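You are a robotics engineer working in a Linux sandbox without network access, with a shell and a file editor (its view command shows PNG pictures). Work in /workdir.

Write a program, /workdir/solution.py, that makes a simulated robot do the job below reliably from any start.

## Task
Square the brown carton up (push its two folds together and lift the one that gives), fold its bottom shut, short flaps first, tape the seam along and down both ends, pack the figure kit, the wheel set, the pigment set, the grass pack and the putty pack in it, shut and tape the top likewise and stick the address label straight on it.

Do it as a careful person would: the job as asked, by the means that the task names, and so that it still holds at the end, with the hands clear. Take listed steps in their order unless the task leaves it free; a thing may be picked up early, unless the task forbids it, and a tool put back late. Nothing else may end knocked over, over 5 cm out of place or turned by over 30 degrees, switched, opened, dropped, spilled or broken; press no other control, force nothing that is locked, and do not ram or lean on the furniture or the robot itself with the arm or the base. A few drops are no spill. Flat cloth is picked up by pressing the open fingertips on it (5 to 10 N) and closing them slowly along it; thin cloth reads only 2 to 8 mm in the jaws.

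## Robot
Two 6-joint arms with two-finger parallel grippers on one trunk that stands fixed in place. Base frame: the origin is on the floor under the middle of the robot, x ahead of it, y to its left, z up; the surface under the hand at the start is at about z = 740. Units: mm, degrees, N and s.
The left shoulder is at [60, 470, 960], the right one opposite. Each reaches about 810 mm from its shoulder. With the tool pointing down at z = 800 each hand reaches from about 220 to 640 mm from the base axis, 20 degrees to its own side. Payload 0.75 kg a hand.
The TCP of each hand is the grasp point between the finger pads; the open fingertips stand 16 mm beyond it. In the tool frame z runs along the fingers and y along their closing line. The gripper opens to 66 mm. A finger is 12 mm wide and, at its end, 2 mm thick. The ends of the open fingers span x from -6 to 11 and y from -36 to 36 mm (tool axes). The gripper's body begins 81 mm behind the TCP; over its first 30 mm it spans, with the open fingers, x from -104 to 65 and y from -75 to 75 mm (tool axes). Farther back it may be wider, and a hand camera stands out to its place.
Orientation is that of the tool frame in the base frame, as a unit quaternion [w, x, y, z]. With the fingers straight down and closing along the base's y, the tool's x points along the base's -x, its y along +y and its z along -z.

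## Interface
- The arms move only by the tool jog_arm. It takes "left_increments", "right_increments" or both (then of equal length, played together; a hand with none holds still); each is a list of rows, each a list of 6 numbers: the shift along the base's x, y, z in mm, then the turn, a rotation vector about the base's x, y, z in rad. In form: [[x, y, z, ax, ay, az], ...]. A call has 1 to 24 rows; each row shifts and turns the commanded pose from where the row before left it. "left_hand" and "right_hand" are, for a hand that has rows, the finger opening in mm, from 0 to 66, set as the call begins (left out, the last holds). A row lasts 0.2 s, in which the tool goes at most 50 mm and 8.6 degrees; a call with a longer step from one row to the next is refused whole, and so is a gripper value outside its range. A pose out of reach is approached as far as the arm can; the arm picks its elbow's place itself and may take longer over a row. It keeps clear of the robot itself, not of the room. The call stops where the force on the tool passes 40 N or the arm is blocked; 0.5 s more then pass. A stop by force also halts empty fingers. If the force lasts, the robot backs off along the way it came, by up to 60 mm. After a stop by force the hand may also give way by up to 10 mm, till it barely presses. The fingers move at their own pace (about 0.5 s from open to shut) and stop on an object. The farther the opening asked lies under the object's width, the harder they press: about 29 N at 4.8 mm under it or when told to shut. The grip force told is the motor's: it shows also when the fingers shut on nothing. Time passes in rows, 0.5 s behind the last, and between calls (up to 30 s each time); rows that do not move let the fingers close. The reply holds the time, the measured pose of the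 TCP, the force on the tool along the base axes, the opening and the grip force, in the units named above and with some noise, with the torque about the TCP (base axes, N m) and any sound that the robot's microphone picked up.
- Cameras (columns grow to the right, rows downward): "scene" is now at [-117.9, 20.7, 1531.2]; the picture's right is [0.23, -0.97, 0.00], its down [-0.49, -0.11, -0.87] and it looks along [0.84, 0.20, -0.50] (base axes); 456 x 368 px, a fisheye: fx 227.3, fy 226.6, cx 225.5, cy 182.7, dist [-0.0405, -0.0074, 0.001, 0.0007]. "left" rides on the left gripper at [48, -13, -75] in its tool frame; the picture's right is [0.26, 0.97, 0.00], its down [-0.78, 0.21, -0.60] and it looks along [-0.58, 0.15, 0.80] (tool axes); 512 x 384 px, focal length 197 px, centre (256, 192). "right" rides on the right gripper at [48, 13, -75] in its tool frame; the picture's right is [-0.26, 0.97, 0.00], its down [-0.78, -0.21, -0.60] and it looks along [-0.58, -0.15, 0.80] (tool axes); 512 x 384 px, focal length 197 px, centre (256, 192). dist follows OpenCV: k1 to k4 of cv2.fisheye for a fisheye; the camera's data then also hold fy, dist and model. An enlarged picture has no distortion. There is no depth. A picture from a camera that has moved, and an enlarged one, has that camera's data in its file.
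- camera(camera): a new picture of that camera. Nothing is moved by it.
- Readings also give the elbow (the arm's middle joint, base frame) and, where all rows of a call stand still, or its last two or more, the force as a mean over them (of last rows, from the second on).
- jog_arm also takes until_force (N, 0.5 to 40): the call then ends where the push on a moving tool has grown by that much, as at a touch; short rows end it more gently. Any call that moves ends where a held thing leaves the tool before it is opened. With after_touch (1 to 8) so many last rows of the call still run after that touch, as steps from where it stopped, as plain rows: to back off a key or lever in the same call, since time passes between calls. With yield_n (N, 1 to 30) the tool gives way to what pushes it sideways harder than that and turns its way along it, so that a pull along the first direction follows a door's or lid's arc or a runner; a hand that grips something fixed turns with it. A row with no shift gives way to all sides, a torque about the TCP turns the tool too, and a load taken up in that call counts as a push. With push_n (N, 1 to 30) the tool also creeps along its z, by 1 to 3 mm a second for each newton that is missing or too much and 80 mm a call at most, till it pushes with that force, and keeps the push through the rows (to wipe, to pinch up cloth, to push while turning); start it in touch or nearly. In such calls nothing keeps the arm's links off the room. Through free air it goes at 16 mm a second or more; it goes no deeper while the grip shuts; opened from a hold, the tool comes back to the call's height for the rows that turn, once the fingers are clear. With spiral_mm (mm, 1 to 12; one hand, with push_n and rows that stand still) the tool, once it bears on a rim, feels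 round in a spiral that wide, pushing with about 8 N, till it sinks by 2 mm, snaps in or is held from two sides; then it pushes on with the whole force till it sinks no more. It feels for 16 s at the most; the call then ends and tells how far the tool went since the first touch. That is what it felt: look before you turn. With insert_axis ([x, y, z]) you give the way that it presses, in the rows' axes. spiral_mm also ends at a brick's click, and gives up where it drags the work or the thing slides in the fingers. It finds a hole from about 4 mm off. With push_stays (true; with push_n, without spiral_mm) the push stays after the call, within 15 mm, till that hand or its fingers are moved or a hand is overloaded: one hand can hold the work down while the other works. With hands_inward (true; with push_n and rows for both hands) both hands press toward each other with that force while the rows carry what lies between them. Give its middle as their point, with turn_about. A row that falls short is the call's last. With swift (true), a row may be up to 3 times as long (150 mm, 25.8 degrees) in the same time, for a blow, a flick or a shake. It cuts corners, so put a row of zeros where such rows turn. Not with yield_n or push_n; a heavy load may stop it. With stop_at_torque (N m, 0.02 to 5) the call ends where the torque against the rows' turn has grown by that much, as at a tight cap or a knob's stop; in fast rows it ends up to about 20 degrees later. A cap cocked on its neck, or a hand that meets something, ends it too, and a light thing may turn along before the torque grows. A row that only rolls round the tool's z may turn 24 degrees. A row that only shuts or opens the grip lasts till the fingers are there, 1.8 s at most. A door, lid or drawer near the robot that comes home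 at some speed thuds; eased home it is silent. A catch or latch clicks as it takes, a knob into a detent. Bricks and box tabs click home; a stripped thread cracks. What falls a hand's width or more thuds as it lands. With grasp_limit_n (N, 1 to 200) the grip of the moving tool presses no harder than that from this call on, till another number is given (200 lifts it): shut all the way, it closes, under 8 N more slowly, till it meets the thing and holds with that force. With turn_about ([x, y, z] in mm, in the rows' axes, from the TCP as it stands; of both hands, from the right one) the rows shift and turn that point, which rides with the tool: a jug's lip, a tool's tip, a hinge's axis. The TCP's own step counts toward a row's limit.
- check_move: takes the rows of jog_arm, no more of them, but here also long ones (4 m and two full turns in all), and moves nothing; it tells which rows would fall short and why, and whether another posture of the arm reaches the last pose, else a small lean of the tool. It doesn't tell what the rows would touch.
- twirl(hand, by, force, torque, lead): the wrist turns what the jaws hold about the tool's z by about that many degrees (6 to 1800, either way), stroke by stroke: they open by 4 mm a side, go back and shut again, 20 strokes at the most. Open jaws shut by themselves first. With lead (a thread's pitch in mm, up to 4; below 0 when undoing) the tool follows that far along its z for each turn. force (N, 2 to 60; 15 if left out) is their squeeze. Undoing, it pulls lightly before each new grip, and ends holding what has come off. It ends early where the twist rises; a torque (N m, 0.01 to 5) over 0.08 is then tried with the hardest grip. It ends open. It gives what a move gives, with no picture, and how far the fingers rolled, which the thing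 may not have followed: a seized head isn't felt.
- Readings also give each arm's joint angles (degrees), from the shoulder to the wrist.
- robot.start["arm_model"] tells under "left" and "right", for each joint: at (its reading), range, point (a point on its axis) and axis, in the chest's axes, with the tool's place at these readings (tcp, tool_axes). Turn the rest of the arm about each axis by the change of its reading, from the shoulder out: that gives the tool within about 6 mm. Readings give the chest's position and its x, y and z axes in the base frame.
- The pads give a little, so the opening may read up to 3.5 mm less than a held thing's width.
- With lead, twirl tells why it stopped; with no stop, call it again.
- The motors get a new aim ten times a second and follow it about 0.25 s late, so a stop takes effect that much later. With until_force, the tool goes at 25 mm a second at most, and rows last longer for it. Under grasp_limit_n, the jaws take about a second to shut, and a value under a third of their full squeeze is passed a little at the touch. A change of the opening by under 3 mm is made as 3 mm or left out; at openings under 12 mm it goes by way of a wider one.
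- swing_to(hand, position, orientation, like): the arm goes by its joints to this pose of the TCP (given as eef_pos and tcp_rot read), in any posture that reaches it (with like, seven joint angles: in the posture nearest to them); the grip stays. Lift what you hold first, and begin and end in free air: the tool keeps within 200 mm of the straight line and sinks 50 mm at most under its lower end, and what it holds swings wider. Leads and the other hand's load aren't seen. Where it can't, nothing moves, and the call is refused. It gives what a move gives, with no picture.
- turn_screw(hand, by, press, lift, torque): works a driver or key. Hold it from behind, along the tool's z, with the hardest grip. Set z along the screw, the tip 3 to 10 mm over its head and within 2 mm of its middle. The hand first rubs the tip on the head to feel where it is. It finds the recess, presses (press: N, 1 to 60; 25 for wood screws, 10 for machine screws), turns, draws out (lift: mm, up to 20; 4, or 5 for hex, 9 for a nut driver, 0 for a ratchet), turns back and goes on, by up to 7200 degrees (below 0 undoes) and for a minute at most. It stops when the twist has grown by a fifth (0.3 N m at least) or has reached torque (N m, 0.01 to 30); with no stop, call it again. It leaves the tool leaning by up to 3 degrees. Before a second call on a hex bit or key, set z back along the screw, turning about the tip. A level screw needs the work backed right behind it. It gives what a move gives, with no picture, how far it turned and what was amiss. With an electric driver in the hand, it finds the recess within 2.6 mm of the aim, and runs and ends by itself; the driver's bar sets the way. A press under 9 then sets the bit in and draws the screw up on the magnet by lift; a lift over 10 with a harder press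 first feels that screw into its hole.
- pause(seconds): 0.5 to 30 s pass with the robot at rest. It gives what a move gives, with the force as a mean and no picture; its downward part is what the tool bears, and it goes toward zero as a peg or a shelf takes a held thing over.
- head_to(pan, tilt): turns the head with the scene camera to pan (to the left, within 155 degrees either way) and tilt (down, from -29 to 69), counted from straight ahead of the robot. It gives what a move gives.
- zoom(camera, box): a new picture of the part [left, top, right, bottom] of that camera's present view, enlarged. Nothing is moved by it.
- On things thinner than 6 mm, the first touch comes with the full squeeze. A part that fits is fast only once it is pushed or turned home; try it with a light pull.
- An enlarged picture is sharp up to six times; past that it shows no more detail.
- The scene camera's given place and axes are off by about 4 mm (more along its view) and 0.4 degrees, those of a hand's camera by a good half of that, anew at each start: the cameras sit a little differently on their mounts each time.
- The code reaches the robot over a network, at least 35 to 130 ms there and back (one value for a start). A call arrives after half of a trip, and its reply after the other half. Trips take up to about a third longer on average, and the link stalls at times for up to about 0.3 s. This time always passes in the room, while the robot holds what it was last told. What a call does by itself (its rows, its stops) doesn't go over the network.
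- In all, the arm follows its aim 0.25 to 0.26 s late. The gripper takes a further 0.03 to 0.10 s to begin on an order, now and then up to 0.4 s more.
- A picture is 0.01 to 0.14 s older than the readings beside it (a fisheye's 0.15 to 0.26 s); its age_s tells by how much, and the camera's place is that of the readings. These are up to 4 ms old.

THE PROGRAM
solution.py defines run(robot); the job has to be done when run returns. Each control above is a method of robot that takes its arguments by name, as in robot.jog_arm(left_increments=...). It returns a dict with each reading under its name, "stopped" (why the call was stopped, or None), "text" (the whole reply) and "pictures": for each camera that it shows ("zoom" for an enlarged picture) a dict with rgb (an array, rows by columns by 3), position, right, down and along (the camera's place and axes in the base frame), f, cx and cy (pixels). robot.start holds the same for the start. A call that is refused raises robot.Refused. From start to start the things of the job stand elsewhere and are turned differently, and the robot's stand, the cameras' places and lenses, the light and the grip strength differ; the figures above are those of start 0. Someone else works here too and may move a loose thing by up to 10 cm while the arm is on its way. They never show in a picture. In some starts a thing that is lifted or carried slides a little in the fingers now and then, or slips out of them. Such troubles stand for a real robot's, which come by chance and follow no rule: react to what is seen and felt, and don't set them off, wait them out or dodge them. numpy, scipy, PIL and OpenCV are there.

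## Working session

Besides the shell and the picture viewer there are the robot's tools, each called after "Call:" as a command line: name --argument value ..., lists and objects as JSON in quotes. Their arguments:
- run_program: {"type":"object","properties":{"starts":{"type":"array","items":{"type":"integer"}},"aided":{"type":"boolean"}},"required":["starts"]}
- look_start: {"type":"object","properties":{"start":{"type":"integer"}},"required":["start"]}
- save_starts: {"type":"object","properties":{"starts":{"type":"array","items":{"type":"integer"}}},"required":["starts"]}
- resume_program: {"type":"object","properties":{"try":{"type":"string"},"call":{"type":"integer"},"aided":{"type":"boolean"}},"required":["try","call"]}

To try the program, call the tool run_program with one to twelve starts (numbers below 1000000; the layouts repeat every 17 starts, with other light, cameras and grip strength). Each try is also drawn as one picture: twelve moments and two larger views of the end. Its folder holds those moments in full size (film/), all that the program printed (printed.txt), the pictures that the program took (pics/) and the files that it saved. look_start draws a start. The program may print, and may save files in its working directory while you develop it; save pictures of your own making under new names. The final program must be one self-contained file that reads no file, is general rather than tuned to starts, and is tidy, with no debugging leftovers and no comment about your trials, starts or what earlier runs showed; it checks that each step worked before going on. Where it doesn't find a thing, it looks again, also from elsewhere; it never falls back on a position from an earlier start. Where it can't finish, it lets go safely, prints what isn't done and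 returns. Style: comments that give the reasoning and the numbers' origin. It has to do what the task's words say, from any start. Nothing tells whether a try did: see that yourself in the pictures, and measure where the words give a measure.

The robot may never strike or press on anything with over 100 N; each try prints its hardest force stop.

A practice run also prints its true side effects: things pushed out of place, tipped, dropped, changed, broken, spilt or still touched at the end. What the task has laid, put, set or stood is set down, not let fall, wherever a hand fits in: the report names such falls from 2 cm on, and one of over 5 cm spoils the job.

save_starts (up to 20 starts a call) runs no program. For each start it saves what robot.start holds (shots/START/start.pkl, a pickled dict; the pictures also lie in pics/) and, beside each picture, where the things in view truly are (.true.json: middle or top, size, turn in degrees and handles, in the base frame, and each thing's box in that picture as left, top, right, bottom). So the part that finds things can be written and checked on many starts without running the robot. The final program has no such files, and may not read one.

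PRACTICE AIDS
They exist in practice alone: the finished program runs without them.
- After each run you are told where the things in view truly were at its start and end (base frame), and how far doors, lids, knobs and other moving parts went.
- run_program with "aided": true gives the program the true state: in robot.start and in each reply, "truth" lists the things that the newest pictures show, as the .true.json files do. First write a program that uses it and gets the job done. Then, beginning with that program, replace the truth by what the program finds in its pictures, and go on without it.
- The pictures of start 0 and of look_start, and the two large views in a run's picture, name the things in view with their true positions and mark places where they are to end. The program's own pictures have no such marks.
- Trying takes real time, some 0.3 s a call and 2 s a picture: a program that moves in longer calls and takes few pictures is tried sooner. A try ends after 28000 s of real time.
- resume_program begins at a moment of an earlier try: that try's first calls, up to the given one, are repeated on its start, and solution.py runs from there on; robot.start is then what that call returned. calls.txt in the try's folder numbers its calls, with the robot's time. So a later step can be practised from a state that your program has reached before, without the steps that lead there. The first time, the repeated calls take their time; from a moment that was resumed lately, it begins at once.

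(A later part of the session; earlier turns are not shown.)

```bash
cd /workdir && cat src/48_see_packs.py src/50_packs.py src/58_see_carton.py
```

```text
# ---------------------------------------------------------------- finding the packs

# Length, width, height and colour, from the pictures.
PACKS = {"figure kit": (84, 52, 26), "wheel set": (66, 44, 30), "pigment set": (88, 34, 34),
         "grass pack": (58, 42, 24), "putty pack": (78, 30, 28)}
PACK_TINTS = dict(zip(PACKS, ("green", "blue", "orange", "yellow", "red")))


class Pack(Pose):
    """A pack as it lies on the table: its frame is in the middle of its top, x along the longer side of that."""

    def __init__(self, name, size, x, y, yaw):
        super().__init__((x, y, TABLE + size[2]), rz(yaw))
        self.name, self.size = name, size
        self.low, self.high = np.multiply(size, (-0.5, -0.5, -1)), np.multiply(size, (0.5, 0.5, 0))
        self.corners = self @ lattice(*zip(self.low, self.high), n=2)


def pack_evidence(view, name):
    """A pack is its colour with white print, and blends of both between. Other things may be in front of it."""
    own = view.tinted(PACK_TINTS[name])
    brush = cv2.getStructuringElement(cv2.MORPH_ELLIPSE, (int(8 * view.table_scale) * 2 + 1,) * 2)
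    white = view.white & (cv2.dilate(np.uint8(own), brush) > 0)
    between = cv2.morphologyEx(np.uint8(own | white), cv2.MORPH_CLOSE, brush) > 0
    table = view.tinted("brown") & (view.colour[..., 2] > -1)
    return Evidence(view, np.select([own, white, between, table, view.blind], [1, 0.6, 0.2, -0.8, 0], -0.1))


def fit_pack(view, name, middle, sizes, yaws):
    """A score up to 1 and the pack near this point that explains the picture best; in doubt it lies flat."""
    evidence, fits = pack_evidence(view, name), []
    for size, yaw in itertools.product(sizes, yaws):
        start = view.at_height(view.pixels(middle), TABLE + size[2] / 2)
        total, at = climb(lambda at: evidence.within(Pack(name, size, *at).corners)[0], (*start[:2], yaw), (4, 4, 8))
        fits.append((total * (1 if size == PACKS[name] else 0.9), Pack(name, size, *at)))
    total, pack = max(fits, key=first)
    return total / evidence.within(pack.corners)[1], pack


def spot_pack(view, name):
    """Fits the pack where its colour is densest beside white print, lying flat, on its side or on its end."""
    length, width, height = PACKS[name]
    places = lattice((190, 760), (-330, 800), n=150) @ np.eye(3)[:2] + (TABLE + 15) * Z
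    size = int(30 * view.table_scale)
    own, white = (cv2.blur(np.float32(mask), (size, size)) for mask in (view.tinted(PACK_TINTS[name]), view.white))
    likely = np.pad((own * np.minimum(white, 0.1))[1:-1, 1:-1], 1)
    sizes = [(length, width, height), (length, height, width), (width, height, length)]
    return fit_pack(view, name, places[view.read(places, likely).argmax()], sizes, (0, 45, 90, 135))


def find_packs(eye, names):
    """The packs on the table, from pictures of its left part and of its middle."""
    best = {}
    for views in zip(*(eye.views(vec(450, y, TABLE), 620) for y in (500, -20))):
        for view, name in itertools.product(views, names):
            best[name] = max(best.get(name, (0, None)), spot_pack(view, name), key=first)
        DBGK(best)
        missing = [name for name in names if best[name][0] < 0.3]      # a pack in plain view scores 0.5 to 0.75
        if not missing:
            return {name: best[name][1] for name in names}
    raise Trouble(f"the {missing[0]} isn't to be seen")


def close_look(eye, pack):
    """The same pack from a picture that shows it large: good to about a millimetre and a degree."""
    for view in eye.views(pack.p, 300):
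        score, closer = spot_pack(view, pack.name)
        DBGK({pack.name: (score, closer)})
        if score > 0.3:
            return closer
    raise Trouble(f"the {pack.name} isn't to be seen")


def confirm_pack(eye, pack):
    view = eye.view(pack.p, 300)
    total, area = pack_evidence(view, pack.name).within(pack.corners)
    best = fit_pack(view, pack.name, pack @ (pack.low * Z / 2), [pack.size], [yaw_of(pack)])[0]
    DBG('confirm', pack.name, '%.2f %.2f' % (total / area, best))
    if total / area < max(0.05, 0.7 * best):
        raise Trouble(f"the {pack.name} has been moved")


def find_packed(eye, box):
    """The packs whose colour shows in the open carton; even one that lies under another shows over 300 square mm."""
    view = eye.view(box.p - 30 * Z, 320)
    opening = box @ lattice((-WIDTH / 2, WIDTH / 2), (-LENGTH / 2, LENGTH / 2), (0, 0), n=2)
    lit = view.colour[..., 2] + view.colour[..., :2].max(2).clip(0) > -1       # card in deep shade looks orange
    shown = {name: Evidence(view, cv2.erode(np.uint8(view.tinted(tint) & lit), np.ones((3, 3)))).within(opening)[0]
             for name, tint in PACK_TINTS.items()}
    DBG('packed', np.round(list(shown.values())) // view.scale(box.p) ** 2)
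    return [name for name in PACKS if shown[name] > 100 * view.scale(box.p) ** 2]
# ---------------------------------------------------------------- handling the packs

# Where packs wait while the carton is made: left of all that work, and far enough apart for the fingers.
WAITING = [(545, 610), (425, 560), (545, 490), (425, 440), (545, 370), (425, 680)]
HAND_OVER = [(300, 150), (275, 125)]        # both hands reach these
PACK_GRIP = 12                      # N: holds a pack of 100 g many times over and doesn't crush it
PACKING_PITCH = 14                  # the hand's rear camera then passes above the carton's rim
HOVER = 80                          # from this height the hand doesn't hide the pack


def pack_opening(pack):
    return min(66, pack.size[1] + 18)


def pack_grip(pack, flip, pitch, roll):
    """The tool's pose in the pack's frame. The tips go 13 mm deep, or less where the lower one would meet the table."""
    depth = min(13, pack.size[2] - 3 - (pack_opening(pack) / 2 + 1.5) * abs(sind(roll)))
    return place(-depth * Z, rz(flip) @ rx(roll) @ ry(-pitch) @ DOWN)


def obstacles(eye, pack, others):
    """Boxes (frame, low corner, high corner) that a hand at this pack has to keep off."""
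    feeder = (eye.feeder, (-57, -60, -75), (86, 60, 0))
    leaflet = (Pose(), (max(550, pack.p[0] + 60), -999, 0), (999, -60, 1100))
    return [feeder, leaflet, PLATE] + [(other, other.low, other.high) for other in others]


def choose_grip(pack, boxes, hands=HANDS, pitches=(PACKING_PITCH, 0, 22, 30, 38, -14, -22, -30, -38)):
    """The hand and the grip (flip, pitch, roll) that reach this pack with the least slant and the most room.

    Pitch is about the closing line and keeps the pads flat on the pack, so it costs less than roll.
    """
    outline = np.vstack([HAND_BODY] + [finger(pack_opening(pack), s, d) for s in (1, -1) for d in (12, 25, 40, 60)])
    options = []
    for grip in itertools.product((0, 180), pitches, (0, 8, -8, 14, -14, 19, -19, 24, -24)):
        local = pack_grip(pack, *grip)
        tool = pack @ local
        bite = -(local @ TIP)[2] - pack.size[1] / 2 * abs(np.tan(np.radians(grip[2])))     # of the upper finger
        for hand in hands:
            if bite > 4 and at_ease(hand, tool) and at_ease(hand, tool + HOVER * Z):
                room = min(gap(tool @ outline, *box) for box in boxes)
                cost = abs(grip[2]) + 0.3 * abs(grip[1] - PACKING_PITCH) + 0.03 * abs(inverse(hand, tool)[5])
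                options.append((cost + 5 * max(0, 12 - room) + 50 * (hand == "right"), hand, grip))
    return min(options)[1:] if options else (None, None)


def check_hold(body, hand, pack):
    if not pack.size[1] - 8 < body.arm[hand].width < pack.size[1] + 6:
        raise Trouble(f"the {pack.name} isn't in the fingers")


def pick_pack(body, eye, pack, hand, grip):
    """Takes the pack and lifts it over its neighbours."""
    arm, tool = body.arm[hand], pack @ pack_grip(pack, *grip)
    body.swing(**{hand: tool + HOVER * Z}, grip={hand: pack_opening(pack)})
    confirm_pack(eye, pack)
    body.move(**{hand: tool + 25 * Z}, speed=20, free=True)
    confirm_pack(eye, pack)
    body.move(**{hand: tool}, speed=8)
    if arm.held_back()[2] > 5:
        raise Trouble(f"a finger has landed on the {pack.name}")
    body.grip(hand, 0, rows=8, grasp_limit_n=PACK_GRIP)
    check_hold(body, hand, pack)
    arm.put_down = lambda: set_down(body, hand, pack, tool, max(HOVER, arm.pose.p[2] - tool.p[2] + 20))
    body.move(**{hand: tool + 52 * Z}, speed=15)
    check_hold(body, hand, pack)


def set_down(body, hand, pack, tool, height):
    body.swing(**{hand: tool + height * Z})
    check_hold(body, hand, pack)
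    body.move(**{hand: tool + 12 * Z}, speed=15, free=True)
    body.move(**{hand: tool}, speed=5)
    body.release(hand, pack_opening(pack))
    body.move(**{hand: tool + HOVER * Z}, speed=20)


def set_aside(body, eye, pack, others, boxes):
    """Moves one pack to a free waiting place or, from the right hand's side, to where the left can take it."""
    hand, grip = choose_grip(pack, boxes)
    if hand is None:
        raise Trouble(f"the {pack.name} lies out of reach")
    spots = [spot for spot in (WAITING if hand == "left" else HAND_OVER)
             if all(np.hypot(*(spot - other.p[:2])) > 90 for other in others)]
    local = pack_grip(pack, 0, grip[1], 0)      # once it is lifted, a pack lies square between the pads
    ends = [flat_pose(*spot, pack.p[2], yaw) @ local for spot in spots for yaw in sorted(range(-165, 181, 15), key=abs)]
    end = next((e for e in ends if at_ease(hand, e) and at_ease(hand, e + HOVER * Z)), None)
    if end is None:
        raise Trouble(f"there is no free place for the {pack.name}")
    pick_pack(body, eye, pack, hand, grip)
    lifted = body.arm[hand].goal
    if lifted.p[0] > 450 and lifted.p[1] < 200:     # first back from the label feeder
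        way = lifted + 70 * unit((shoulder(hand) - lifted.p) * (1, 1, 0))
        if hand == "right":                         # this one has to pass in front of it
            way = flat_pose(390, -220, pack.p[2] + 52, 60) @ local
        body.swing(**{hand: way})
    set_down(body, hand, pack, end, 52)
    body.rest([hand])


def clear_packs(body, eye):
    """Squaring and turning the carton need the whole middle of the table, so the packs wait at the side."""
    eye.feeder = eye.feeder or find_label(eye)
    *others, pack = sorted(find_packs(eye, PACKS).values(), key=lambda pack: (pack.p[1] < 340, pack.p[1]))
    if pack.p[1] >= 340:
        return True
    pack = close_look(eye, pack)
    set_aside(body, eye, pack, others, obstacles(eye, pack, others))
# ---------------------------------------------------------------- finding the carton

# The carton's measures between its creases, from the pictures.
LENGTH, WIDTH, DEPTH, FLAP, CARD = 220.0, 150.0, 91.0, 75.0, 3.5
END, SIDE = LENGTH / 2 + CARD, WIDTH / 2 + CARD         # from the middle to the outer faces
# Lying, the carton is a sleeve. Its frame is on the table under the front wall's middle, y along that wall.
# Standing, its frame is level with the upper long creases, y along the seam.
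RIM_ON_FLAPS, RIM_ON_BOTTOM = TABLE + DEPTH + FLAP + 1, TABLE + DEPTH + 2.5
# Here both arms reach all round the carton, clear of the robot's plate, the label feeder and the tape gun.
WORK = (335, 25)
# How far the short and the long flaps stand bent in at the stages of the work, in degrees.
UPRIGHT, SPLAYED, AJAR, CLOSED = (0, 0), (0, -42), (87, 53), (90, 90)


def carton_parts(upper, lower=0, angle=90, frame=Pose()):
    """Four upper flaps (two short, two long) bent in by the angles `upper`, the lower ones and the walls."""
    lean = WIDTH * vec(-sind(angle), -cosd(angle))
    a, b = vec(WIDTH / 2, -LENGTH / 2), vec(WIDTH / 2, LENGTH / 2)
    flaps, rest = [], []
    for (start, end), bent in zip(((b, b + lean), (a + lean, a), (a, b), (b + lean, a + lean)), upper):
        span = np.hypot(*(end - start))
        sunk = 4 * (span < LENGTH - 1)
        wall = frame @ flat_pose(*start, 0, heading(end - start))
        flap = lambda z, bend: block(wall @ Pose((0, -CARD / 2, z), rx(-bend)), (3, span - 3), (-CARD / 2, CARD / 2), (0, FLAP + 1))
        flaps.append(flap(-sunk, bent))
        rest += [flap(sunk - DEPTH, 180 - lower), block(wall, (0, span), (-CARD, 0), (sunk - DEPTH, -sunk))]
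    return flaps + rest


def sleeves(*angles):
    """The shapes of the lying carton with its end walls raised by these angles."""
    return {a: (Pose(TABLE * Z), carton_parts([0] * 4, 0, a, Pose((DEPTH / 2, 0, SIDE), ry(90)))) for a in angles}


def boxes(rim, *stages):
    """The shapes of the standing carton with its upper flaps at these stages."""
    return {(short, long): (Pose(rim * Z), carton_parts([short, short, long, long], 90 * (rim == RIM_ON_BOTTOM)))
            for short, long in stages}


def find_sleeve(eye):
    rough = find(eye, "carton", sleeves(2, 14, 35, 60, 78, 89), flat_pose(365, -95, 0), 160, 40, span=640)
    angles = (2, 6, 10, 14, 19, 25) if rough.state < 20 else rough.state + np.arange(-12, 10, 1.5)
    return find(eye, "carton", sleeves(*angles), rough - TABLE * Z, 14, 4, span=560)


def find_carton(eye, shapes, spot=WORK, yaw=0, turn_by=35):
    return find(eye, "carton", shapes, flat_pose(*spot, 0, yaw), 110, turn_by)


def taped(view, frame, stretch):
    """Whether tape, which is far more orange than card, runs all along this stretch of the frame's y."""
    orange = view.colour[..., 0] - view.colour[..., 1]
    def tint(x, y):
        return np.median(view.read(frame @ lattice((x - 12, x + 12), (y - 3, y + 3), (0, 0), n=5), orange))

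    contrast = [tint(0, y) - (tint(-48, y) + tint(48, y)) / 2 for y in stretch]
    DBG('tape', np.round(100 * np.array(contrast)).astype(int))
    return min(contrast) > 0.2      # tape gives about 0.5, bare card 0
```

```bash
cd /workdir && cat src/60_carton.py src/65_packing.py
```

```text
# ---------------------------------------------------------------- making the carton

SHUT, OPEN = dict.fromkeys(HANDS, 0), dict.fromkeys(HANDS, 66)


def pressing(sleeve, spots, rise, force):
    """Shut fingertips on both ends of the flat carton, as upright as the reach allows: slanted ones slip."""
    stage = {}
    for hand, spot in zip(HANDS, spots):
        point = sleeve @ spot + rise * Z
        out = unit((point - shoulder(hand)) * (1, 1, 0))
        tilt = np.degrees(np.arcsin(np.clip((np.hypot(*(point - shoulder(hand))[:2]) - 585) / 216, 0, 1)))
        stage[hand] = place(point, axes(out * sind(tilt) - Z * cosd(tilt), x=-out), TIP + 5 * X, -force * Z)
    return stage


def drag_flat(body, eye, sleeve, goal):
    # Each hand stays 285 mm ahead, to clear the trunk's plate.
    spots = [spot + X * max(0, 285 - (sleeve @ spot)[0]) / sleeve.R[0, 0] for spot in (vec(-20, 90, 8), vec(0, -200, 12))]
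    body.swing(**pressing(sleeve, spots, 110, 0), grip=SHUT)
    body.follow([pressing(sleeve, spots, 25, 0)], free=True)
    confirm(eye, sleeve, 640)
    body.follow([pressing(sleeve, spots, 0, force) for force in (0, 10)], speed=6)
    body.follow([pressing(sleeve.toward(goal, t), spots, 0, 10) for t in np.linspace(0, 1, 9)[1:]], speed=10, spin=3)
    body.follow([pressing(goal, spots, rise, 0) for rise in (0, 15)], speed=8)


def backstop(sleeve, back=0, rise=0, lean=22, force=0):
    """The left fingertips, shut and standing on the table against the left fold."""
    point = (0, LENGTH / 2 + 10 * cosd(lean) + back, rise)
    R = rx(-lean) @ rz(90) @ DOWN
    return (sleeve @ place(point, R, TIP - 5 * X)).pushing(sleeve.R @ (0, -force, -2 * (rise == 0)))


NOTCH_FINGER = TIP - 33 * Y         # the outer one of the open right fingers


def in_notch(sleeve, angle, radius=WIDTH, inward=0, down=0):
    """That fingertip at the right fold, which goes round the front wall's right crease as the carton opens."""
    point = (0, -LENGTH / 2 - radius * cosd(angle), CARD + 1 + radius * sind(angle))
    return (sleeve @ place(point, rx(18) @ DOWN, NOTCH_FINGER)).pushing(sleeve.R @ (0, inward, -down))


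def raise_sleeve(body, eye, sleeve, angle):
    """Pushes the two folds together and lifts the right one till the end walls stand; gives the carton's frame then.

    A fingertip jams if it is slid over the table, so the left one is set down and the carton is pushed up to it.
    """
    beside = in_notch(sleeve, angle) + sleeve.R @ (0, -10, 0)
    body.swing(backstop(sleeve, 5, 160), beside + 160 * Z, grip={"left": 0, "right": 66})
    body.move(backstop(sleeve, 5, 15), beside + 15 * Z, free=True)
    confirm(eye, sleeve, 640)
    if angle < 5:
        # The fold only gives when pushed within 2 mm of its crease, so that height is taken from a touch on the table.
        felt = body.feel_table("right", beside - (beside @ NOTCH_FINGER - sleeve.p)[2] * Z)
        DBG('felt', felt)
        sleeve, beside = sleeve + (felt - 1) * Z, beside + (felt - 1) * Z
    body.move(backstop(sleeve, 5), beside, speed=4)
    body.move(right=beside + 4 * sleeve.R[:, 1], speed=2)
    high = body.arm["right"].held_back()[2]
    DBG('high', high)
    sleeve = sleeve + sleeve.R @ (0, 5 + body.arm["left"].held_back()[1], -high)
    body.move(right=in_notch(sleeve, angle), speed=4)
    body.move(backstop(sleeve, force=11), in_notch(sleeve, angle, inward=12))
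    DBGA('squeezed', sleeve, body)
    for last in (30, 84):
        stages = [{"left": backstop(sleeve, lean=np.interp(a, (50, 84), (22, 33)), force=force),
                   "right": in_notch(sleeve, a, inward=force, down=max(a - 30, 0) / 9)}
                  for a in range(6, last + 1, 6) if a > angle for force in [np.interp(a, (14, 30, 84), (12, 8, 3))]]
        if stages and body.lag() < 9:
            body.follow(stages, speed=last / 12)
        DBGA(last, sleeve, body)
        angle = max(angle, last)
    if body.lag() >= 9:
        body.move(**{hand: arm.goal.pushing(0 * Z) + (0, -15 * MIRROR[hand], 25) for hand, arm in body.arm.items()},
                  speed=6)
        raise Trouble("a fingertip has lost its fold")
    return sleeve


def overbend(body, sleeve, start):
    """The creases spring back by about 50 degrees, less after a while held; their stop is at 135.

    The fingertip lies deep in the fold, so the walls stand 3 degrees beyond the angle it is sent to.
    """
    body.move(right=[in_notch(sleeve, a, down=np.interp(a, (105, 125), (12, 4))) for a in np.linspace(start, 131, 9)],
              speed=5)
    body.wait(30)
    body.move(right=[in_notch(sleeve, a, down=2) for a in np.linspace(131, 86.5, 8)], speed=6)
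    body.move(right=[in_notch(sleeve, 86.5), in_notch(sleeve, 86.5, WIDTH + 25)], speed=3)


def square_up(body, eye):
    sleeve = find_sleeve(eye)
    angle, spot = sleeve.state, flat_pose(*WORK, TABLE)     # there nothing is in the way of the fingers at the folds
    if angle > 86.5:
        return True
    if angle < 10 and not agree(sleeve, spot, 10, 4):
        drag_flat(body, eye, sleeve, spot)
    elif angle > 70:
        body.swing(right=in_notch(sleeve, angle - 3, WIDTH + 60), grip={"right": 66})
        body.move(right=in_notch(sleeve, angle - 3, WIDTH + 10), free=True)
        body.move(right=[in_notch(sleeve, angle - 3), in_notch(sleeve, angle - 3, down=12)], speed=4)
        overbend(body, sleeve, angle - 3)
    else:
        sleeve = raise_sleeve(body, eye, sleeve, angle)
        # Pressed down on its standing wall, the carton stays put without the left hand.
        body.move(backstop(sleeve, lean=33, force=1), in_notch(sleeve, 85, inward=2, down=15), speed=4)
        body.move([backstop(sleeve, 8, 15, 33), backstop(sleeve, 40, 60, 33), backstop(sleeve, 150, 180)], speed=12)
        overbend(body, sleeve, 85)
    body.leave()


def clamp(middle, back=0, force=0, roll=0, rise=12):
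    """Both hands level against the end walls, rolled about the line between them.

    Fingertips hold by friction only within about 12 degrees of square on; that much lifts the wrists off the table.
    The left hand is open and the right one shut: three points all touch, four wouldn't.
    """
    stage = {}
    for hand, m in MIRROR.items():
        tilt = rise * cosd(roll)
        R = ry(roll) @ rx(m * (90 - tilt)) @ rz(-90 * m) @ DOWN
        stage[hand] = (middle @ place((0, -m * (END + back + 5 * abs(sind(tilt))), 0), R)).pushing(m * force * middle.R[:, 1])
    return stage


def roll_over(body, eye, carton, start, roll_from, roll_to, end):
    """Takes the carton between the hands, lifts it, rolls it about its length and sets it down on the work spot."""
    force, aloft = 8, flat_pose(*WORK, TABLE + 165)     # its corners sweep a radius of 144 mm
    body.swing(**clamp(start + 170 * Z, 45, roll=roll_from), grip={"left": 66, "right": 0})
    body.follow([clamp(start + 30 * Z, 35, roll=roll_from), clamp(start, 12, roll=roll_from)], free=True)
    confirm(eye, carton)
    body.follow([clamp(start, 0, f, roll_from) for f in (0, force)], speed=4)
    DBGA('clamped', start, body)
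    body.follow([clamp(start + 20 * Z, 0, force, roll_from), clamp(aloft, 0, force, roll_from)], speed=10)
    DBGA('lifted', aloft, body)
    body.follow([clamp(aloft, 0, force, r) for r in np.linspace(roll_from, roll_to, 19)], speed=15, spin=5)
    DBGA('rolled', aloft, body)
    body.follow([clamp(end + 10 * Z, 0, force, roll_to), clamp(end, 0, force, roll_to)], speed=8)
    DBGA('down', end, body)
    body.follow([clamp(end, 0, 0, roll_to), clamp(end + 5 * Z, 20, 0, roll_to)], speed=6)
    body.follow([clamp(end + 170 * Z, 50, 0, roll_to)], speed=25)
    body.rest()


def stand_up(body, eye):
    """Onto its top flaps, so that the bottom is up. Held 10 mm above its middle, the hands clear the table."""
    carton = find_carton(eye, sleeves(86, 89, 92) | boxes(RIM_ON_FLAPS, UPRIGHT))
    if carton.state == UPRIGHT:
        return True
    roll_over(body, eye, carton, carton + (SIDE + 10) * Z, -90, 0, flat_pose(*WORK, TABLE + FLAP + DEPTH / 2) + 10 * X)


def on_flap(box, crease, angle, radius, R, back=0, force=0):
    """Fingertips `radius` up the outside of the flap at this crease, which is bent in by `angle`, or `back` off it.

    Of a flap that leans out they can't get at the outside; there they push its edge with their flank.
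    """
    inward = -unit(crease * (1, 1, 0))
    along = lambda a: inward * sind(a) + Z * cosd(a)
    into = along(max(angle, 0) + 90)
    corner = 5 * abs(R[:, 0] @ into) + 1.5 * abs(R[:, 1] @ into)
    point = crease + FLAP * along(angle) - (FLAP - radius) * along(max(angle, 0)) - (CARD + corner + back) * into
    return (box @ place(point, R)).pushing(box.R @ into * force)


def on_short_flaps(box, angle, radius=62, back=0, force=0):
    """Open fingers on both short flaps, whose creases lie 4 mm under the long ones. One tip would skew the carton.

    Leaning out by 33 degrees or more, the hand's plate stays beyond the ends of the long flaps.
    """
    lean = np.interp(radius, (30, 62), (33, 45))
    return {hand: on_flap(box, vec(0, -m * LENGTH / 2, -4), angle, radius, rx(m * lean) @ rz(90 * m) @ DOWN, back, force)
            for hand, m in MIRROR.items()}


def fold_short(body, eye, box):
    """Folds both short flaps in and on to their stop at 135 degrees.

    Held there for 20 s they spring back to 83 degrees, which is as flat as they will lie by themselves.
    """
    body.swing(**on_short_flaps(box + 90 * Z, 0, back=25), grip=OPEN)
    body.follow([on_short_flaps(box, 0, back=15)], free=True)
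    confirm(eye, box)
    body.follow([on_short_flaps(box, a, force=min(a / 4, 4)) for a in np.linspace(0, 75, 8)], speed=6)
    deep = [on_short_flaps(box, a, 30, force=8 if a < 130 else 13) for a in (85, 95, 105, 115, 125, 134)]
    body.follow([on_short_flaps(box, 80, 30, force=4)] + deep, speed=4)
    DBGA(134, box, body, True)
    body.wait(30)
    body.follow([on_short_flaps(box, a, 30) for a in (120, 105, 90, 75, 60)], speed=5)
    body.leave()


def on_long_flaps(box, angle, back=0, force=0):
    """Shut fingertips on the middle of both long flaps, the left hand's on the far one.

    These slants keep the hands 20 mm or more off the carton, the robot's plate and each other, and within reach.
    """
    return {"left": on_flap(box, WIDTH / 2 * X, angle, 63, rx(-40) @ ry(10) @ rz(90) @ DOWN, back, force),
            "right": on_flap(box, -WIDTH / 2 * X, angle, 61, rx(25) @ ry(-26) @ rz(60) @ DOWN, back, force)}


def fold_long(body, eye, box):
    """Shuts both long flaps and holds them a while. They spring back to about 53 degrees, till they are taped."""
    start = min(box.state[1], 0)
    body.swing(**on_long_flaps(box + 90 * Z, start, 15), grip=SHUT)
    body.follow([on_long_flaps(box, start, 12)], free=True)
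    confirm(eye, box)
    body.follow([on_long_flaps(box, a, force=min((a - start) / 4, 6)) for a in np.linspace(start, 22, 7)], speed=6)
    # Here they bind on the short flaps' corners. They creep over these under about 11 N, so the push grows till they do.
    for force in np.arange(7.5, 19, 1.5):
        body.follow([on_long_flaps(box, 28, force=force)], speed=6)
        body.wait(1)
        far, near = (box.inv() @ (arm.pose @ TIP) for arm in body.arm.values())
        if far[0] - near[0] < 97:       # both stand at about 33 degrees
            break
    else:
        body.follow([on_long_flaps(box, 22), on_long_flaps(box, 10, 10)], speed=6)
        raise Trouble("the long flaps jam on the short ones")
    DBGA(force, box, body)
    body.follow([on_long_flaps(box, a, force=7) for a in (45, 60, 75, 90)], speed=5)
    DBGA(90, box, body, True)
    body.wait(25)
    body.follow([on_long_flaps(box, a) for a in (75, 60, 45)] + [on_long_flaps(box, 45, 15)], speed=8)
    body.leave()


def fold_flaps(body, eye, rim):
    long = SPLAYED[1] * (rim == RIM_ON_BOTTOM)
    shapes = boxes(rim, (0, long), (50, long), (85, long), (85, 10), AJAR)
    box = find_carton(eye, shapes)
    if box.state == AJAR:
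        return True
    fold_short(body, eye, box)
    box = find_carton(eye, shapes)
    if box.state[0] < 80:
        raise Trouble("the short flaps have sprung back")
    fold_long(body, eye, box)


def inside_long_flaps(box, angle, radius=52, back=0, force=0):
    """Shut fingertips on the inside of both long flaps, which lean out by `angle`; the left hand's on the near one."""
    stage = {}
    for hand, side, R in (("left", -1, rx(-35) @ rz(30) @ DOWN), ("right", 1, rx(35) @ rz(-90) @ DOWN)):
        along, into = (vec(side * sind(a), 0, cosd(a)) for a in (angle, angle + 90))
        corner = 5 * abs(R[:, 0] @ into) + 1.5 * abs(R[:, 1] @ into)
        point = side * WIDTH / 2 * X + radius * along - (corner + back) * into
        stage[hand] = (box @ place(point, R)).pushing(box.R @ into * force)
    return stage


def splay(body, eye):
    """Bends both long flaps out, at once so that the carton doesn't tip, to let the hand's rear camera past."""
    box = find_carton(eye, boxes(RIM_ON_BOTTOM, UPRIGHT, (0, -20), SPLAYED))
    if box.state == SPLAYED:
        return True
    body.swing(**inside_long_flaps(box + 90 * Z, 0, back=15), grip=SHUT)
    confirm(eye, box)
    body.follow([inside_long_flaps(box, 0, back=15)], speed=20, free=True)
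    body.follow([inside_long_flaps(box, a, force=min(a / 7, 4)) for a in (0, 10, 20, 30, 45, 60, 70, 80)], speed=6)
    DBGA(-80, box, body)
    body.wait(5)
    body.follow([inside_long_flaps(box, a) for a in (70, 55, 40, 25)], speed=8)
    body.leave()


def at_corners(box, side, back=0, force=0):
    """Open fingers astride two opposite upright edges: the left hand's is the far (side 1) or near one of its end."""
    stage = {}
    for hand, m in MIRROR.items():
        corner, out = -m * vec(side * SIDE, END, 0), -m * unit((side, 1, 0))
        tool = place(corner + (back - 31) * out - 27 * Z, axes(-Z - 0.27 * out, x=out))
        stage[hand] = (box @ tool).pushing(-force * box.R @ unit(corner))
    return stage


def slide(body, eye, box, goal, side):
    """Pushes and turns the standing carton over the table. Held by two corners, it needs no friction."""
    body.swing(**at_corners(box + 110 * Z, side, 20), grip=OPEN)
    body.follow([at_corners(box + 55 * Z, side, 18)], free=True)
    confirm(eye, box)
    body.follow([at_corners(box + 10 * Z, side, 18), at_corners(box, side, 14)], speed=20, free=True)
    body.follow([at_corners(box, side, 0, f) for f in (0, 3)], speed=5)
    body.follow([at_corners(box.toward(goal, t), side, 0, 3) for t in np.linspace(0, 1, 19)[1:]], speed=15, spin=5)
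    DBGA('slid', goal, body)
    body.follow([at_corners(goal, side), at_corners(goal, side, 14)], speed=7)
    body.leave()


def turn_across(body, eye, rim):
    """The first quarter of a half turn; the hands can't go round farther in one."""
    box = find_carton(eye, boxes(rim, CLOSED), yaw=45, turn_by=80)
    if yaw_of(box) > 70:
        return True
    slide(body, eye, box, flat_pose(*WORK, rim, 90), 1)


def turn_along(body, eye, rim):
    box = find_carton(eye, boxes(rim, CLOSED), yaw=-45, turn_by=80)
    if agree(box, flat_pose(*WORK, rim), 20, 8):
        return True
    slide(body, eye, box, flat_pose(*WORK, rim), -1)


def turn_over(body, eye):
    """Onto its taped bottom, held by the middle of its walls."""
    box = find_carton(eye, boxes(RIM_ON_FLAPS, CLOSED) | boxes(RIM_ON_BOTTOM, UPRIGHT))
    if box.state == UPRIGHT:
        return True
    roll_over(body, eye, box, box - (DEPTH / 2 + 4) * Z, 0, -180, flat_pose(*WORK, TABLE + CARD + DEPTH / 2 + 4))
# ---------------------------------------------------------------- packing

# Each pack lies across the carton, 16 mm beyond its middle: place along the seam, height of its bed, and the roll.
# The hand's plate is 150 mm wide, so it only gets a pack to an end by rolling; that pack then sinks flat by 1 cm.
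# The gaps of 12 mm or more are for the fingers. The putty rides on the grass, out of the short flaps' sweep.
BERTHS = {"figure kit": (-83, 7.5, -28), "wheel set": (84, 7.5, 28), "pigment set": (-23, 5.5, 0),
          "grass pack": (28, 5.5, 0), "putty pack": (19, 29.5, 0)}


def in_berth(box, pack):
    """The tool's pose at the release."""
    (along, bed, roll), (_, width, height) = BERTHS[pack.name], pack.size
    edge = vec(0, -np.sign(roll) * width / 2, -height)
    berth = place(vec(16, along, TABLE + bed + height - RIM_ON_BOTTOM) + edge, rx(roll), edge)
    return box @ berth @ pack_grip(pack, 0, PACKING_PITCH, 0)


def pack_next(body, eye):
    box = find_carton(eye, boxes(RIM_ON_BOTTOM, SPLAYED))
    inside = find_packed(eye, box)
    if len(inside) == len(PACKS):
        return True
    pack, *others = find_packs(eye, [name for name in PACKS if name not in inside]).values()
    pack = close_look(eye, pack)
    room = obstacles(eye, pack, others) + [(box, (-SIDE - 50, -END, -DEPTH), (SIDE + 50, END, FLAP))]
    hand, grip = choose_grip(pack, room, ["left"], [PACKING_PITCH])
    if hand is None:
        return set_aside(body, eye, pack, others, room)
    pick_pack(body, eye, pack, hand, grip)
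    arm, tool = body.arm[hand], in_berth(box, pack)
    inward = -0.25 * BERTHS[pack.name][0] * box.R[:, 1]
    high = RIM_ON_BOTTOM + FLAP + 60
    above = tool + inward + (high - tool.p[2]) * Z
    body.move(left=eased(hand, arm.goal + (high - arm.goal.p[2]) * Z), speed=25)
    body.swing(left=above)
    check_hold(body, hand, pack)
    confirm(eye, box)
    body.move(left=tool + inward + 55 * Z, speed=20, free=True)
    arm.put_down = None         # from here on it is best left in the carton
    body.move(left=[tool + 10 * Z, tool], speed=6)
    DBGA('berth', box, body)
    body.release(hand, min(66, pack.size[1] + 7))
    body.move(left=[tool - 25 * tool.R[:, 2], tool + inward + 55 * Z], speed=8)
    body.move(left=above, speed=25)
    body.rest([hand])
```

```bash
cd /workdir && cat src/68_see_gun.py src/70_tape.py
```

```text
# ---------------------------------------------------------------- finding the tape gun

# The gun's frame is in its middle: x from the handle to the roller, z along the roller's axle. Measured in pictures.
HANDLE, ROLL, ROLLER = vec(-95, -17, 0), vec(41, 6.5, 0), vec(141.5, -51.5, 0)
GUN_FOOT, GUN_MIDDLE, ROLLER_RADIUS, GUN_WEIGHT = vec(149, -55, -27), vec(35, 0, 0), 12, 3.5
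GUN_PARTS = [block(Pose(), (-147, -21), (-27, -7), (-13.5, 13.5)), drum(ROLL[:2], 54, (-24, 24)),
             drum(ROLL[:2], 36.5, (-24.4, 24.4)), drum(ROLLER[:2], 13.5, (-23, 23)),
             Prism(Pose(), [(-33, -33), (101, -51), (142, -58.5), (147, -49.5), (73, 18), (-32, 20)], -28, -27)]
# It lies on its plate; after a fall it may also lie on the other side, or stand on its roll or on its roller.
GUN_SHAPES = {state: (place((TABLE + height) * Z, R, ROLL), GUN_PARTS) for state, R, height in (
    ("flat", np.eye(3), 29), ("upside down", rx(180), 27),
    ("on its roll", ry(-21) @ rx(-90), 54), ("on its roller", ry(-7) @ rx(90), 57))}


def find_gun(eye):
    """First by its colours, as the only place with much orange and much red, then by its edges."""
    view = eye.view(vec(400, -300, TABLE), 900)
    places = lattice((190, 650), (-700, 150), n=120) @ np.eye(3)[:2] + (TABLE + 45) * Z
    size = int(110 * view.scale(vec(400, -450, TABLE)))
    orange, red = (cv2.blur(np.float32(view.tinted(tint)), (size, size)) for tint in ("orange", "red"))
    roll = places[view.read(places, orange * red).argmax()]
    return find(eye, "tape gun", GUN_SHAPES, Pose(roll * (1, 1, 0)), 50, 180)


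def in_hand(swing, along, twist, across=0, aside=0, roll=0):
    """The gun's frame in the tool's, with the handle between the pads; its weight rolls it there by 1.5 degrees."""
    return place((across, aside, along), ry(swing) @ axes(-X, x=Z) @ rz(twist) @ rx(roll + 1.5), HANDLE)


def find_held_gun(body, eye):
    """The gun swings and twists between the pads and may slide, so it is looked at before each use.

    Gives its frame in the tool's, and whether it sits squarely between the pads.
    """
    arm = body.arm["right"]
    view = eye.view(arm.pose @ vec(-50, 0, 110), 360, masked=False)

    def score(numbers, slack):
        gun = arm.pose @ in_hand(*numbers)
        off_middle = ((numbers[3:] / vec(70, 12, 80)) ** 2).sum()
        return view.support(gun @ points, directions @ gun.R.T, slack)[0] * (1 - off_middle)

    best = 0, vec(-25, 15, 0, 0, 0, 0)
    for across, roll in ((0, 0), (-14, 0), (14, 0), (-14, 15), (-14, -15), (14, 15), (14, -15)):
        points, directions = sketch(view, arm.pose @ in_hand(-25, 15, 0, roll=roll), GUN_PARTS, 4)
        starts = [vec(*start, twist, across, 0, roll) for start in lattice((-48, 6), (-15, 57), n=19)
                  for twist in range(3, -13, -2)]
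        starts.sort(key=lambda numbers: -score(numbers, 3))
        steps = vec(1, 2, 1, 2, 1, 3 * bool(across))
        fits = [climb(lambda numbers: score(numbers, 1.5), start, steps, 2) for start in starts[:12]]
        best = max([best] + [climb(lambda numbers: score(numbers, 0.7), fit, steps / 2, 2) for _, fit in fits], key=first)
        if best[0] > 0.17:      # in plain view it scores about 0.24
            break
    DBGH(body, *best)
    return in_hand(*best[1]), best[0] > 0.12 and abs(best[1][3]) < 9
# ---------------------------------------------------------------- taping

GUN_READY = Pose((370, -370, 1090), rx(15) @ ry(26) @ DOWN)       # the gun then hangs clear of everything


def on_handle(gun, pitch=0):
    return place(gun @ HANDLE, axes(-Z, y=gun.R[:, 1]) @ ry(pitch), 8 * Z)


def check_gun(body):
    if not 14 < body.arm["right"].width < 32:       # the handle reads 22 mm
        raise Trouble("the tape gun isn't in the fingers")


def topple_gun(body, eye, gun):
    """A gun that stands on edge after a fall is pushed at the top of its roll till it lies on its plate again."""
    roll, side = gun @ ROLL, unit(gun.R[:, 2] * (1, 1, 0))
    R = rz(heading(roll - shoulder("right"))) @ DOWN
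    start, end = (eased("right", place(vec(*roll[:2], TABLE + 88) + way * side, R)) for way in (50, -45))
    body.swing(right=start + 120 * Z, grip={"right": 0})
    confirm(eye, gun)
    body.move(right=start, speed=15, free=True)
    body.move(right=end, speed=5)
    body.leave(["right"])


def take_gun(body, eye, gun):
    """The gun lies on its side. Lifted by the handle, it swings down between the pads till it hangs nearly straight."""
    grips = (on_handle(gun, pitch) for pitch in (0, 12, -12, 24, -24, 36, -36, 48, -48))
    tool = next((t for t in grips if at_ease("right", t) and gap(t @ HAND_BODY, *PLATE) > 0), None)
    if tool is None:
        raise Trouble("the tape gun lies out of reach")
    arm = body.arm["right"]
    body.swing(right=tool + 150 * Z, grip={"right": 50})
    body.move(right=tool + 40 * Z, free=True)
    confirm(eye, gun)
    body.move(right=tool, speed=10)
    body.grip("right", 0, rows=5, grasp_limit_n=200)
    check_gun(body)
    eye.gun_home = eye.gun_home or gun      # should it fall, it still belongs here
    arm.put_down = lambda: put_gun_back(body, eye)
    arm.load = GUN_WEIGHT * Z, vec(-55, 17, 118)
    level = axes(Z, x=gun.R[:, 0])
    body.move(right=[eased("right", on_handle(gun) + level @ way) for way in ((20, 0, 112), (80, 0, 212), (100, 30, 312))],
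              speed=15)
    body.move(right=arm.arc_to(GUN_READY), spin=4, free=True)
    if gun.state == "upside down":      # it has swung the wrong way; tilted on, its weight brings it round
        body.move(right=[Pose(GUN_READY.p, ry(22) @ GUN_READY.R) - 70 * Z, GUN_READY], speed=10, spin=3, free=True)
    check_gun(body)
    held, square = find_held_gun(body, eye)
    if not square:
        raise Trouble("the tape gun has slid in the fingers")
    arm.contact, arm.load = held @ ROLLER, (GUN_WEIGHT * Z, held @ GUN_MIDDLE)
    return held


def put_gun_back(body, eye):
    """Stands the gun on its roller's end where that lay, and lowers the handle on an arc about it."""
    arm, gun = body.arm["right"], eye.gun_home
    tool = on_handle(gun)
    body.move(right=GUN_READY, speed=20, spin=4, free=True)
    body.move(right=tool + gun.R @ (140, 0, 292), speed=20, spin=4, free=True)
    check_gun(body)
    foot = find_held_gun(body, eye)[0] @ GUN_FOOT
    radius, hang = np.hypot(foot[0], foot[2]), heading((-foot[0], foot[2]))

    def leaning(angle, rise=-1):
        return place(gun @ (GUN_FOOT + 11 * X) + rise * Z, tool.R, vec(-radius * cosd(angle), foot[1], radius * sind(angle)))

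    body.move(right=leaning(hang, 15), speed=15, free=True)
    body.move(right=leaning(hang, 2), speed=5)
    arm.unload()
    body.move(right=[leaning(a) for a in np.linspace(hang, 9, 9)], speed=10)
    body.release("right", 50)
    body.leave(["right"])


def rolling(box, held, y, z, lean, push=(0, 0), aside=0):
    """The tool's pose that puts the roller's axle across the seam at y, z; the handle leans ahead, to the right."""
    R = rx(lean) @ ry(aside) @ axes(X, x=-Z)
    return (box @ place((0, y, z), R, ROLLER) @ held.inv()).pushing(box.R @ (0, *push))


def holding_down(box, rise, force=0):
    """The left fingers on both long flaps near their left end, one each side of the seam."""
    return (box @ place((0, 90, CARD + rise), rx(-45) @ rz(90) @ DOWN)).pushing(-force * Z)


def backing(box, z, back=0, force=0):
    """The left fingers against the left wall, at the height where the gun presses on the right one."""
    return (box @ place((0, END + 3.5 + back, z), rx(-50) @ rz(90) @ DOWN)).pushing(-force * box.R[:, 1])


def tape_along(body, eye, box, held):
    """From just left of the middle along the seam to its right end. The tape only takes where the seam is shut."""
    top = CARD + ROLLER_RADIUS
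    body.swing(left=holding_down(box, 100) + 60 * Y, grip={"left": 56})
    body.move(left=holding_down(box, 60), free=True)
    confirm(eye, box)
    body.move(left=[holding_down(box, 40), holding_down(box, 6, 8), holding_down(box, 0, 15)], speed=5)
    check_gun(body)
    body.move(right=[rolling(box, held, -184, 77, 32, aside=-13), rolling(box, held, -94, 75, 39, aside=-9),
                     rolling(box, held, 26, top + 20, 43)], speed=20, spin=4, free=True)
    check_gun(body)
    held, square = find_held_gun(body, eye)
    if not square:
        body.move(right=rolling(box, held, -184, 77, 32, aside=-13), speed=20, spin=4)
        raise Trouble("the tape gun has slid in the fingers")
    body.move(right=[rolling(box, held, 26, top, 39, (0, -f)) for f in (3, 10)], speed=5)
    DBGA('down', box, body)
    body.move(right=rolling(box, held, -99, top, 39, (-1, -10)), speed=5)
    DBGA('end', box, body)
    return held


def tape_down(body, eye, box, held):
    """On round the edge and two thirds down the wall, as the leaflet shows it; there the tape is cut."""
    top, wall = CARD + ROLLER_RADIUS, -END - ROLLER_RADIUS
    body.move(left=[holding_down(box, 0), holding_down(box, 25) + 45 * Y], speed=8)
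    body.move(left=backing(box, -30, 12), free=True, grip={"left": 66})
    body.move(left=backing(box, -30), speed=4)
    body.move(right=[rolling(box, held, -104, top + 9, 43), rolling(box, held, wall - 6, top + 8, 56),
                     rolling(box, held, wall - 9, -6, 65)], speed=6, spin=3, free=True)
    check_gun(body)
    held, _ = find_held_gun(body, eye)      # the tape is on, so there is no taking the gun anew
    body.move(right=rolling(box, held, wall + 2, -6, 67), speed=4)
    DBGA('touch', box, body)
    # Pressed on the wall, the handle twists by 7.5 degrees between the pads, and the carton yields by 5 mm.
    twisted = held @ place(HANDLE, rz(-7.5), HANDLE)
    body.follow([{"left": backing(box, z - 6, 0, 6), "right": rolling(box, twisted, wall + 5, z, 61, (6, 0))}
                 for z in (-24, -54)], speed=4, spin=2)
    DBGA('wall', box, body)
    # Tipped up, the gun bears on its blade, some 35 mm above the roller, and that cuts the tape.
    body.follow([{"left": backing(box, z, 0, 7), "right": rolling(box, twisted, wall + y, -56, lean, (7, 0))}
                 for lean, y, z in ((51, 6, -55), (44, 7, -40), (39, 2, -30), (35, -2, -27))], speed=5, spin=2)
    DBGA('cut', box, body)
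    body.move(left=backing(box, -30, 15), speed=10,
              right=[rolling(box, held, wall - 18, -42, 39), rolling(box, held, wall - 63, -2, 39, aside=-5)])
    body.leave(["left"])


def wall_taped(body, eye, box):
    """The head can't see the end walls, so the right hand's camera looks."""
    body.swing(right=place(box @ (0, -END - 130, 20), rx(60) @ rz(90) @ DOWN), grip={"right": 66})
    view = eye.hand_view("right")
    body.rest(["right"])
    return taped(view, box @ Pose(-END * Y, rx(90)), range(-8, -48, -6))


def tape_right_half(body, eye, rim):
    """The gun can't start on the left wall within the arm's reach, so a seam is taped in two overlapping halves."""
    box = find_carton(eye, boxes(rim, AJAR, CLOSED))
    if taped(eye.view(box.p, 320), box + CARD * Z, range(-104, 10, 8)) and wall_taped(body, eye, box):
        return True
    spot = flat_pose(WORK[0] - 3, WORK[1] - 3, rim, -2)     # farther out or round, the right arm can't follow the seam
    if not agree(box, spot, 14, 6):
        return slide(body, eye, box, spot, 1 if yaw_of(box) < 0 else -1)
    gun = find_gun(eye)
    if abs(gun.R[2, 2]) < 0.5:
        return topple_gun(body, eye, gun)
    held = tape_along(body, eye, box, take_gun(body, eye, gun))
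    tape_down(body, eye, box, held)
    put_gun_back(body, eye)
```

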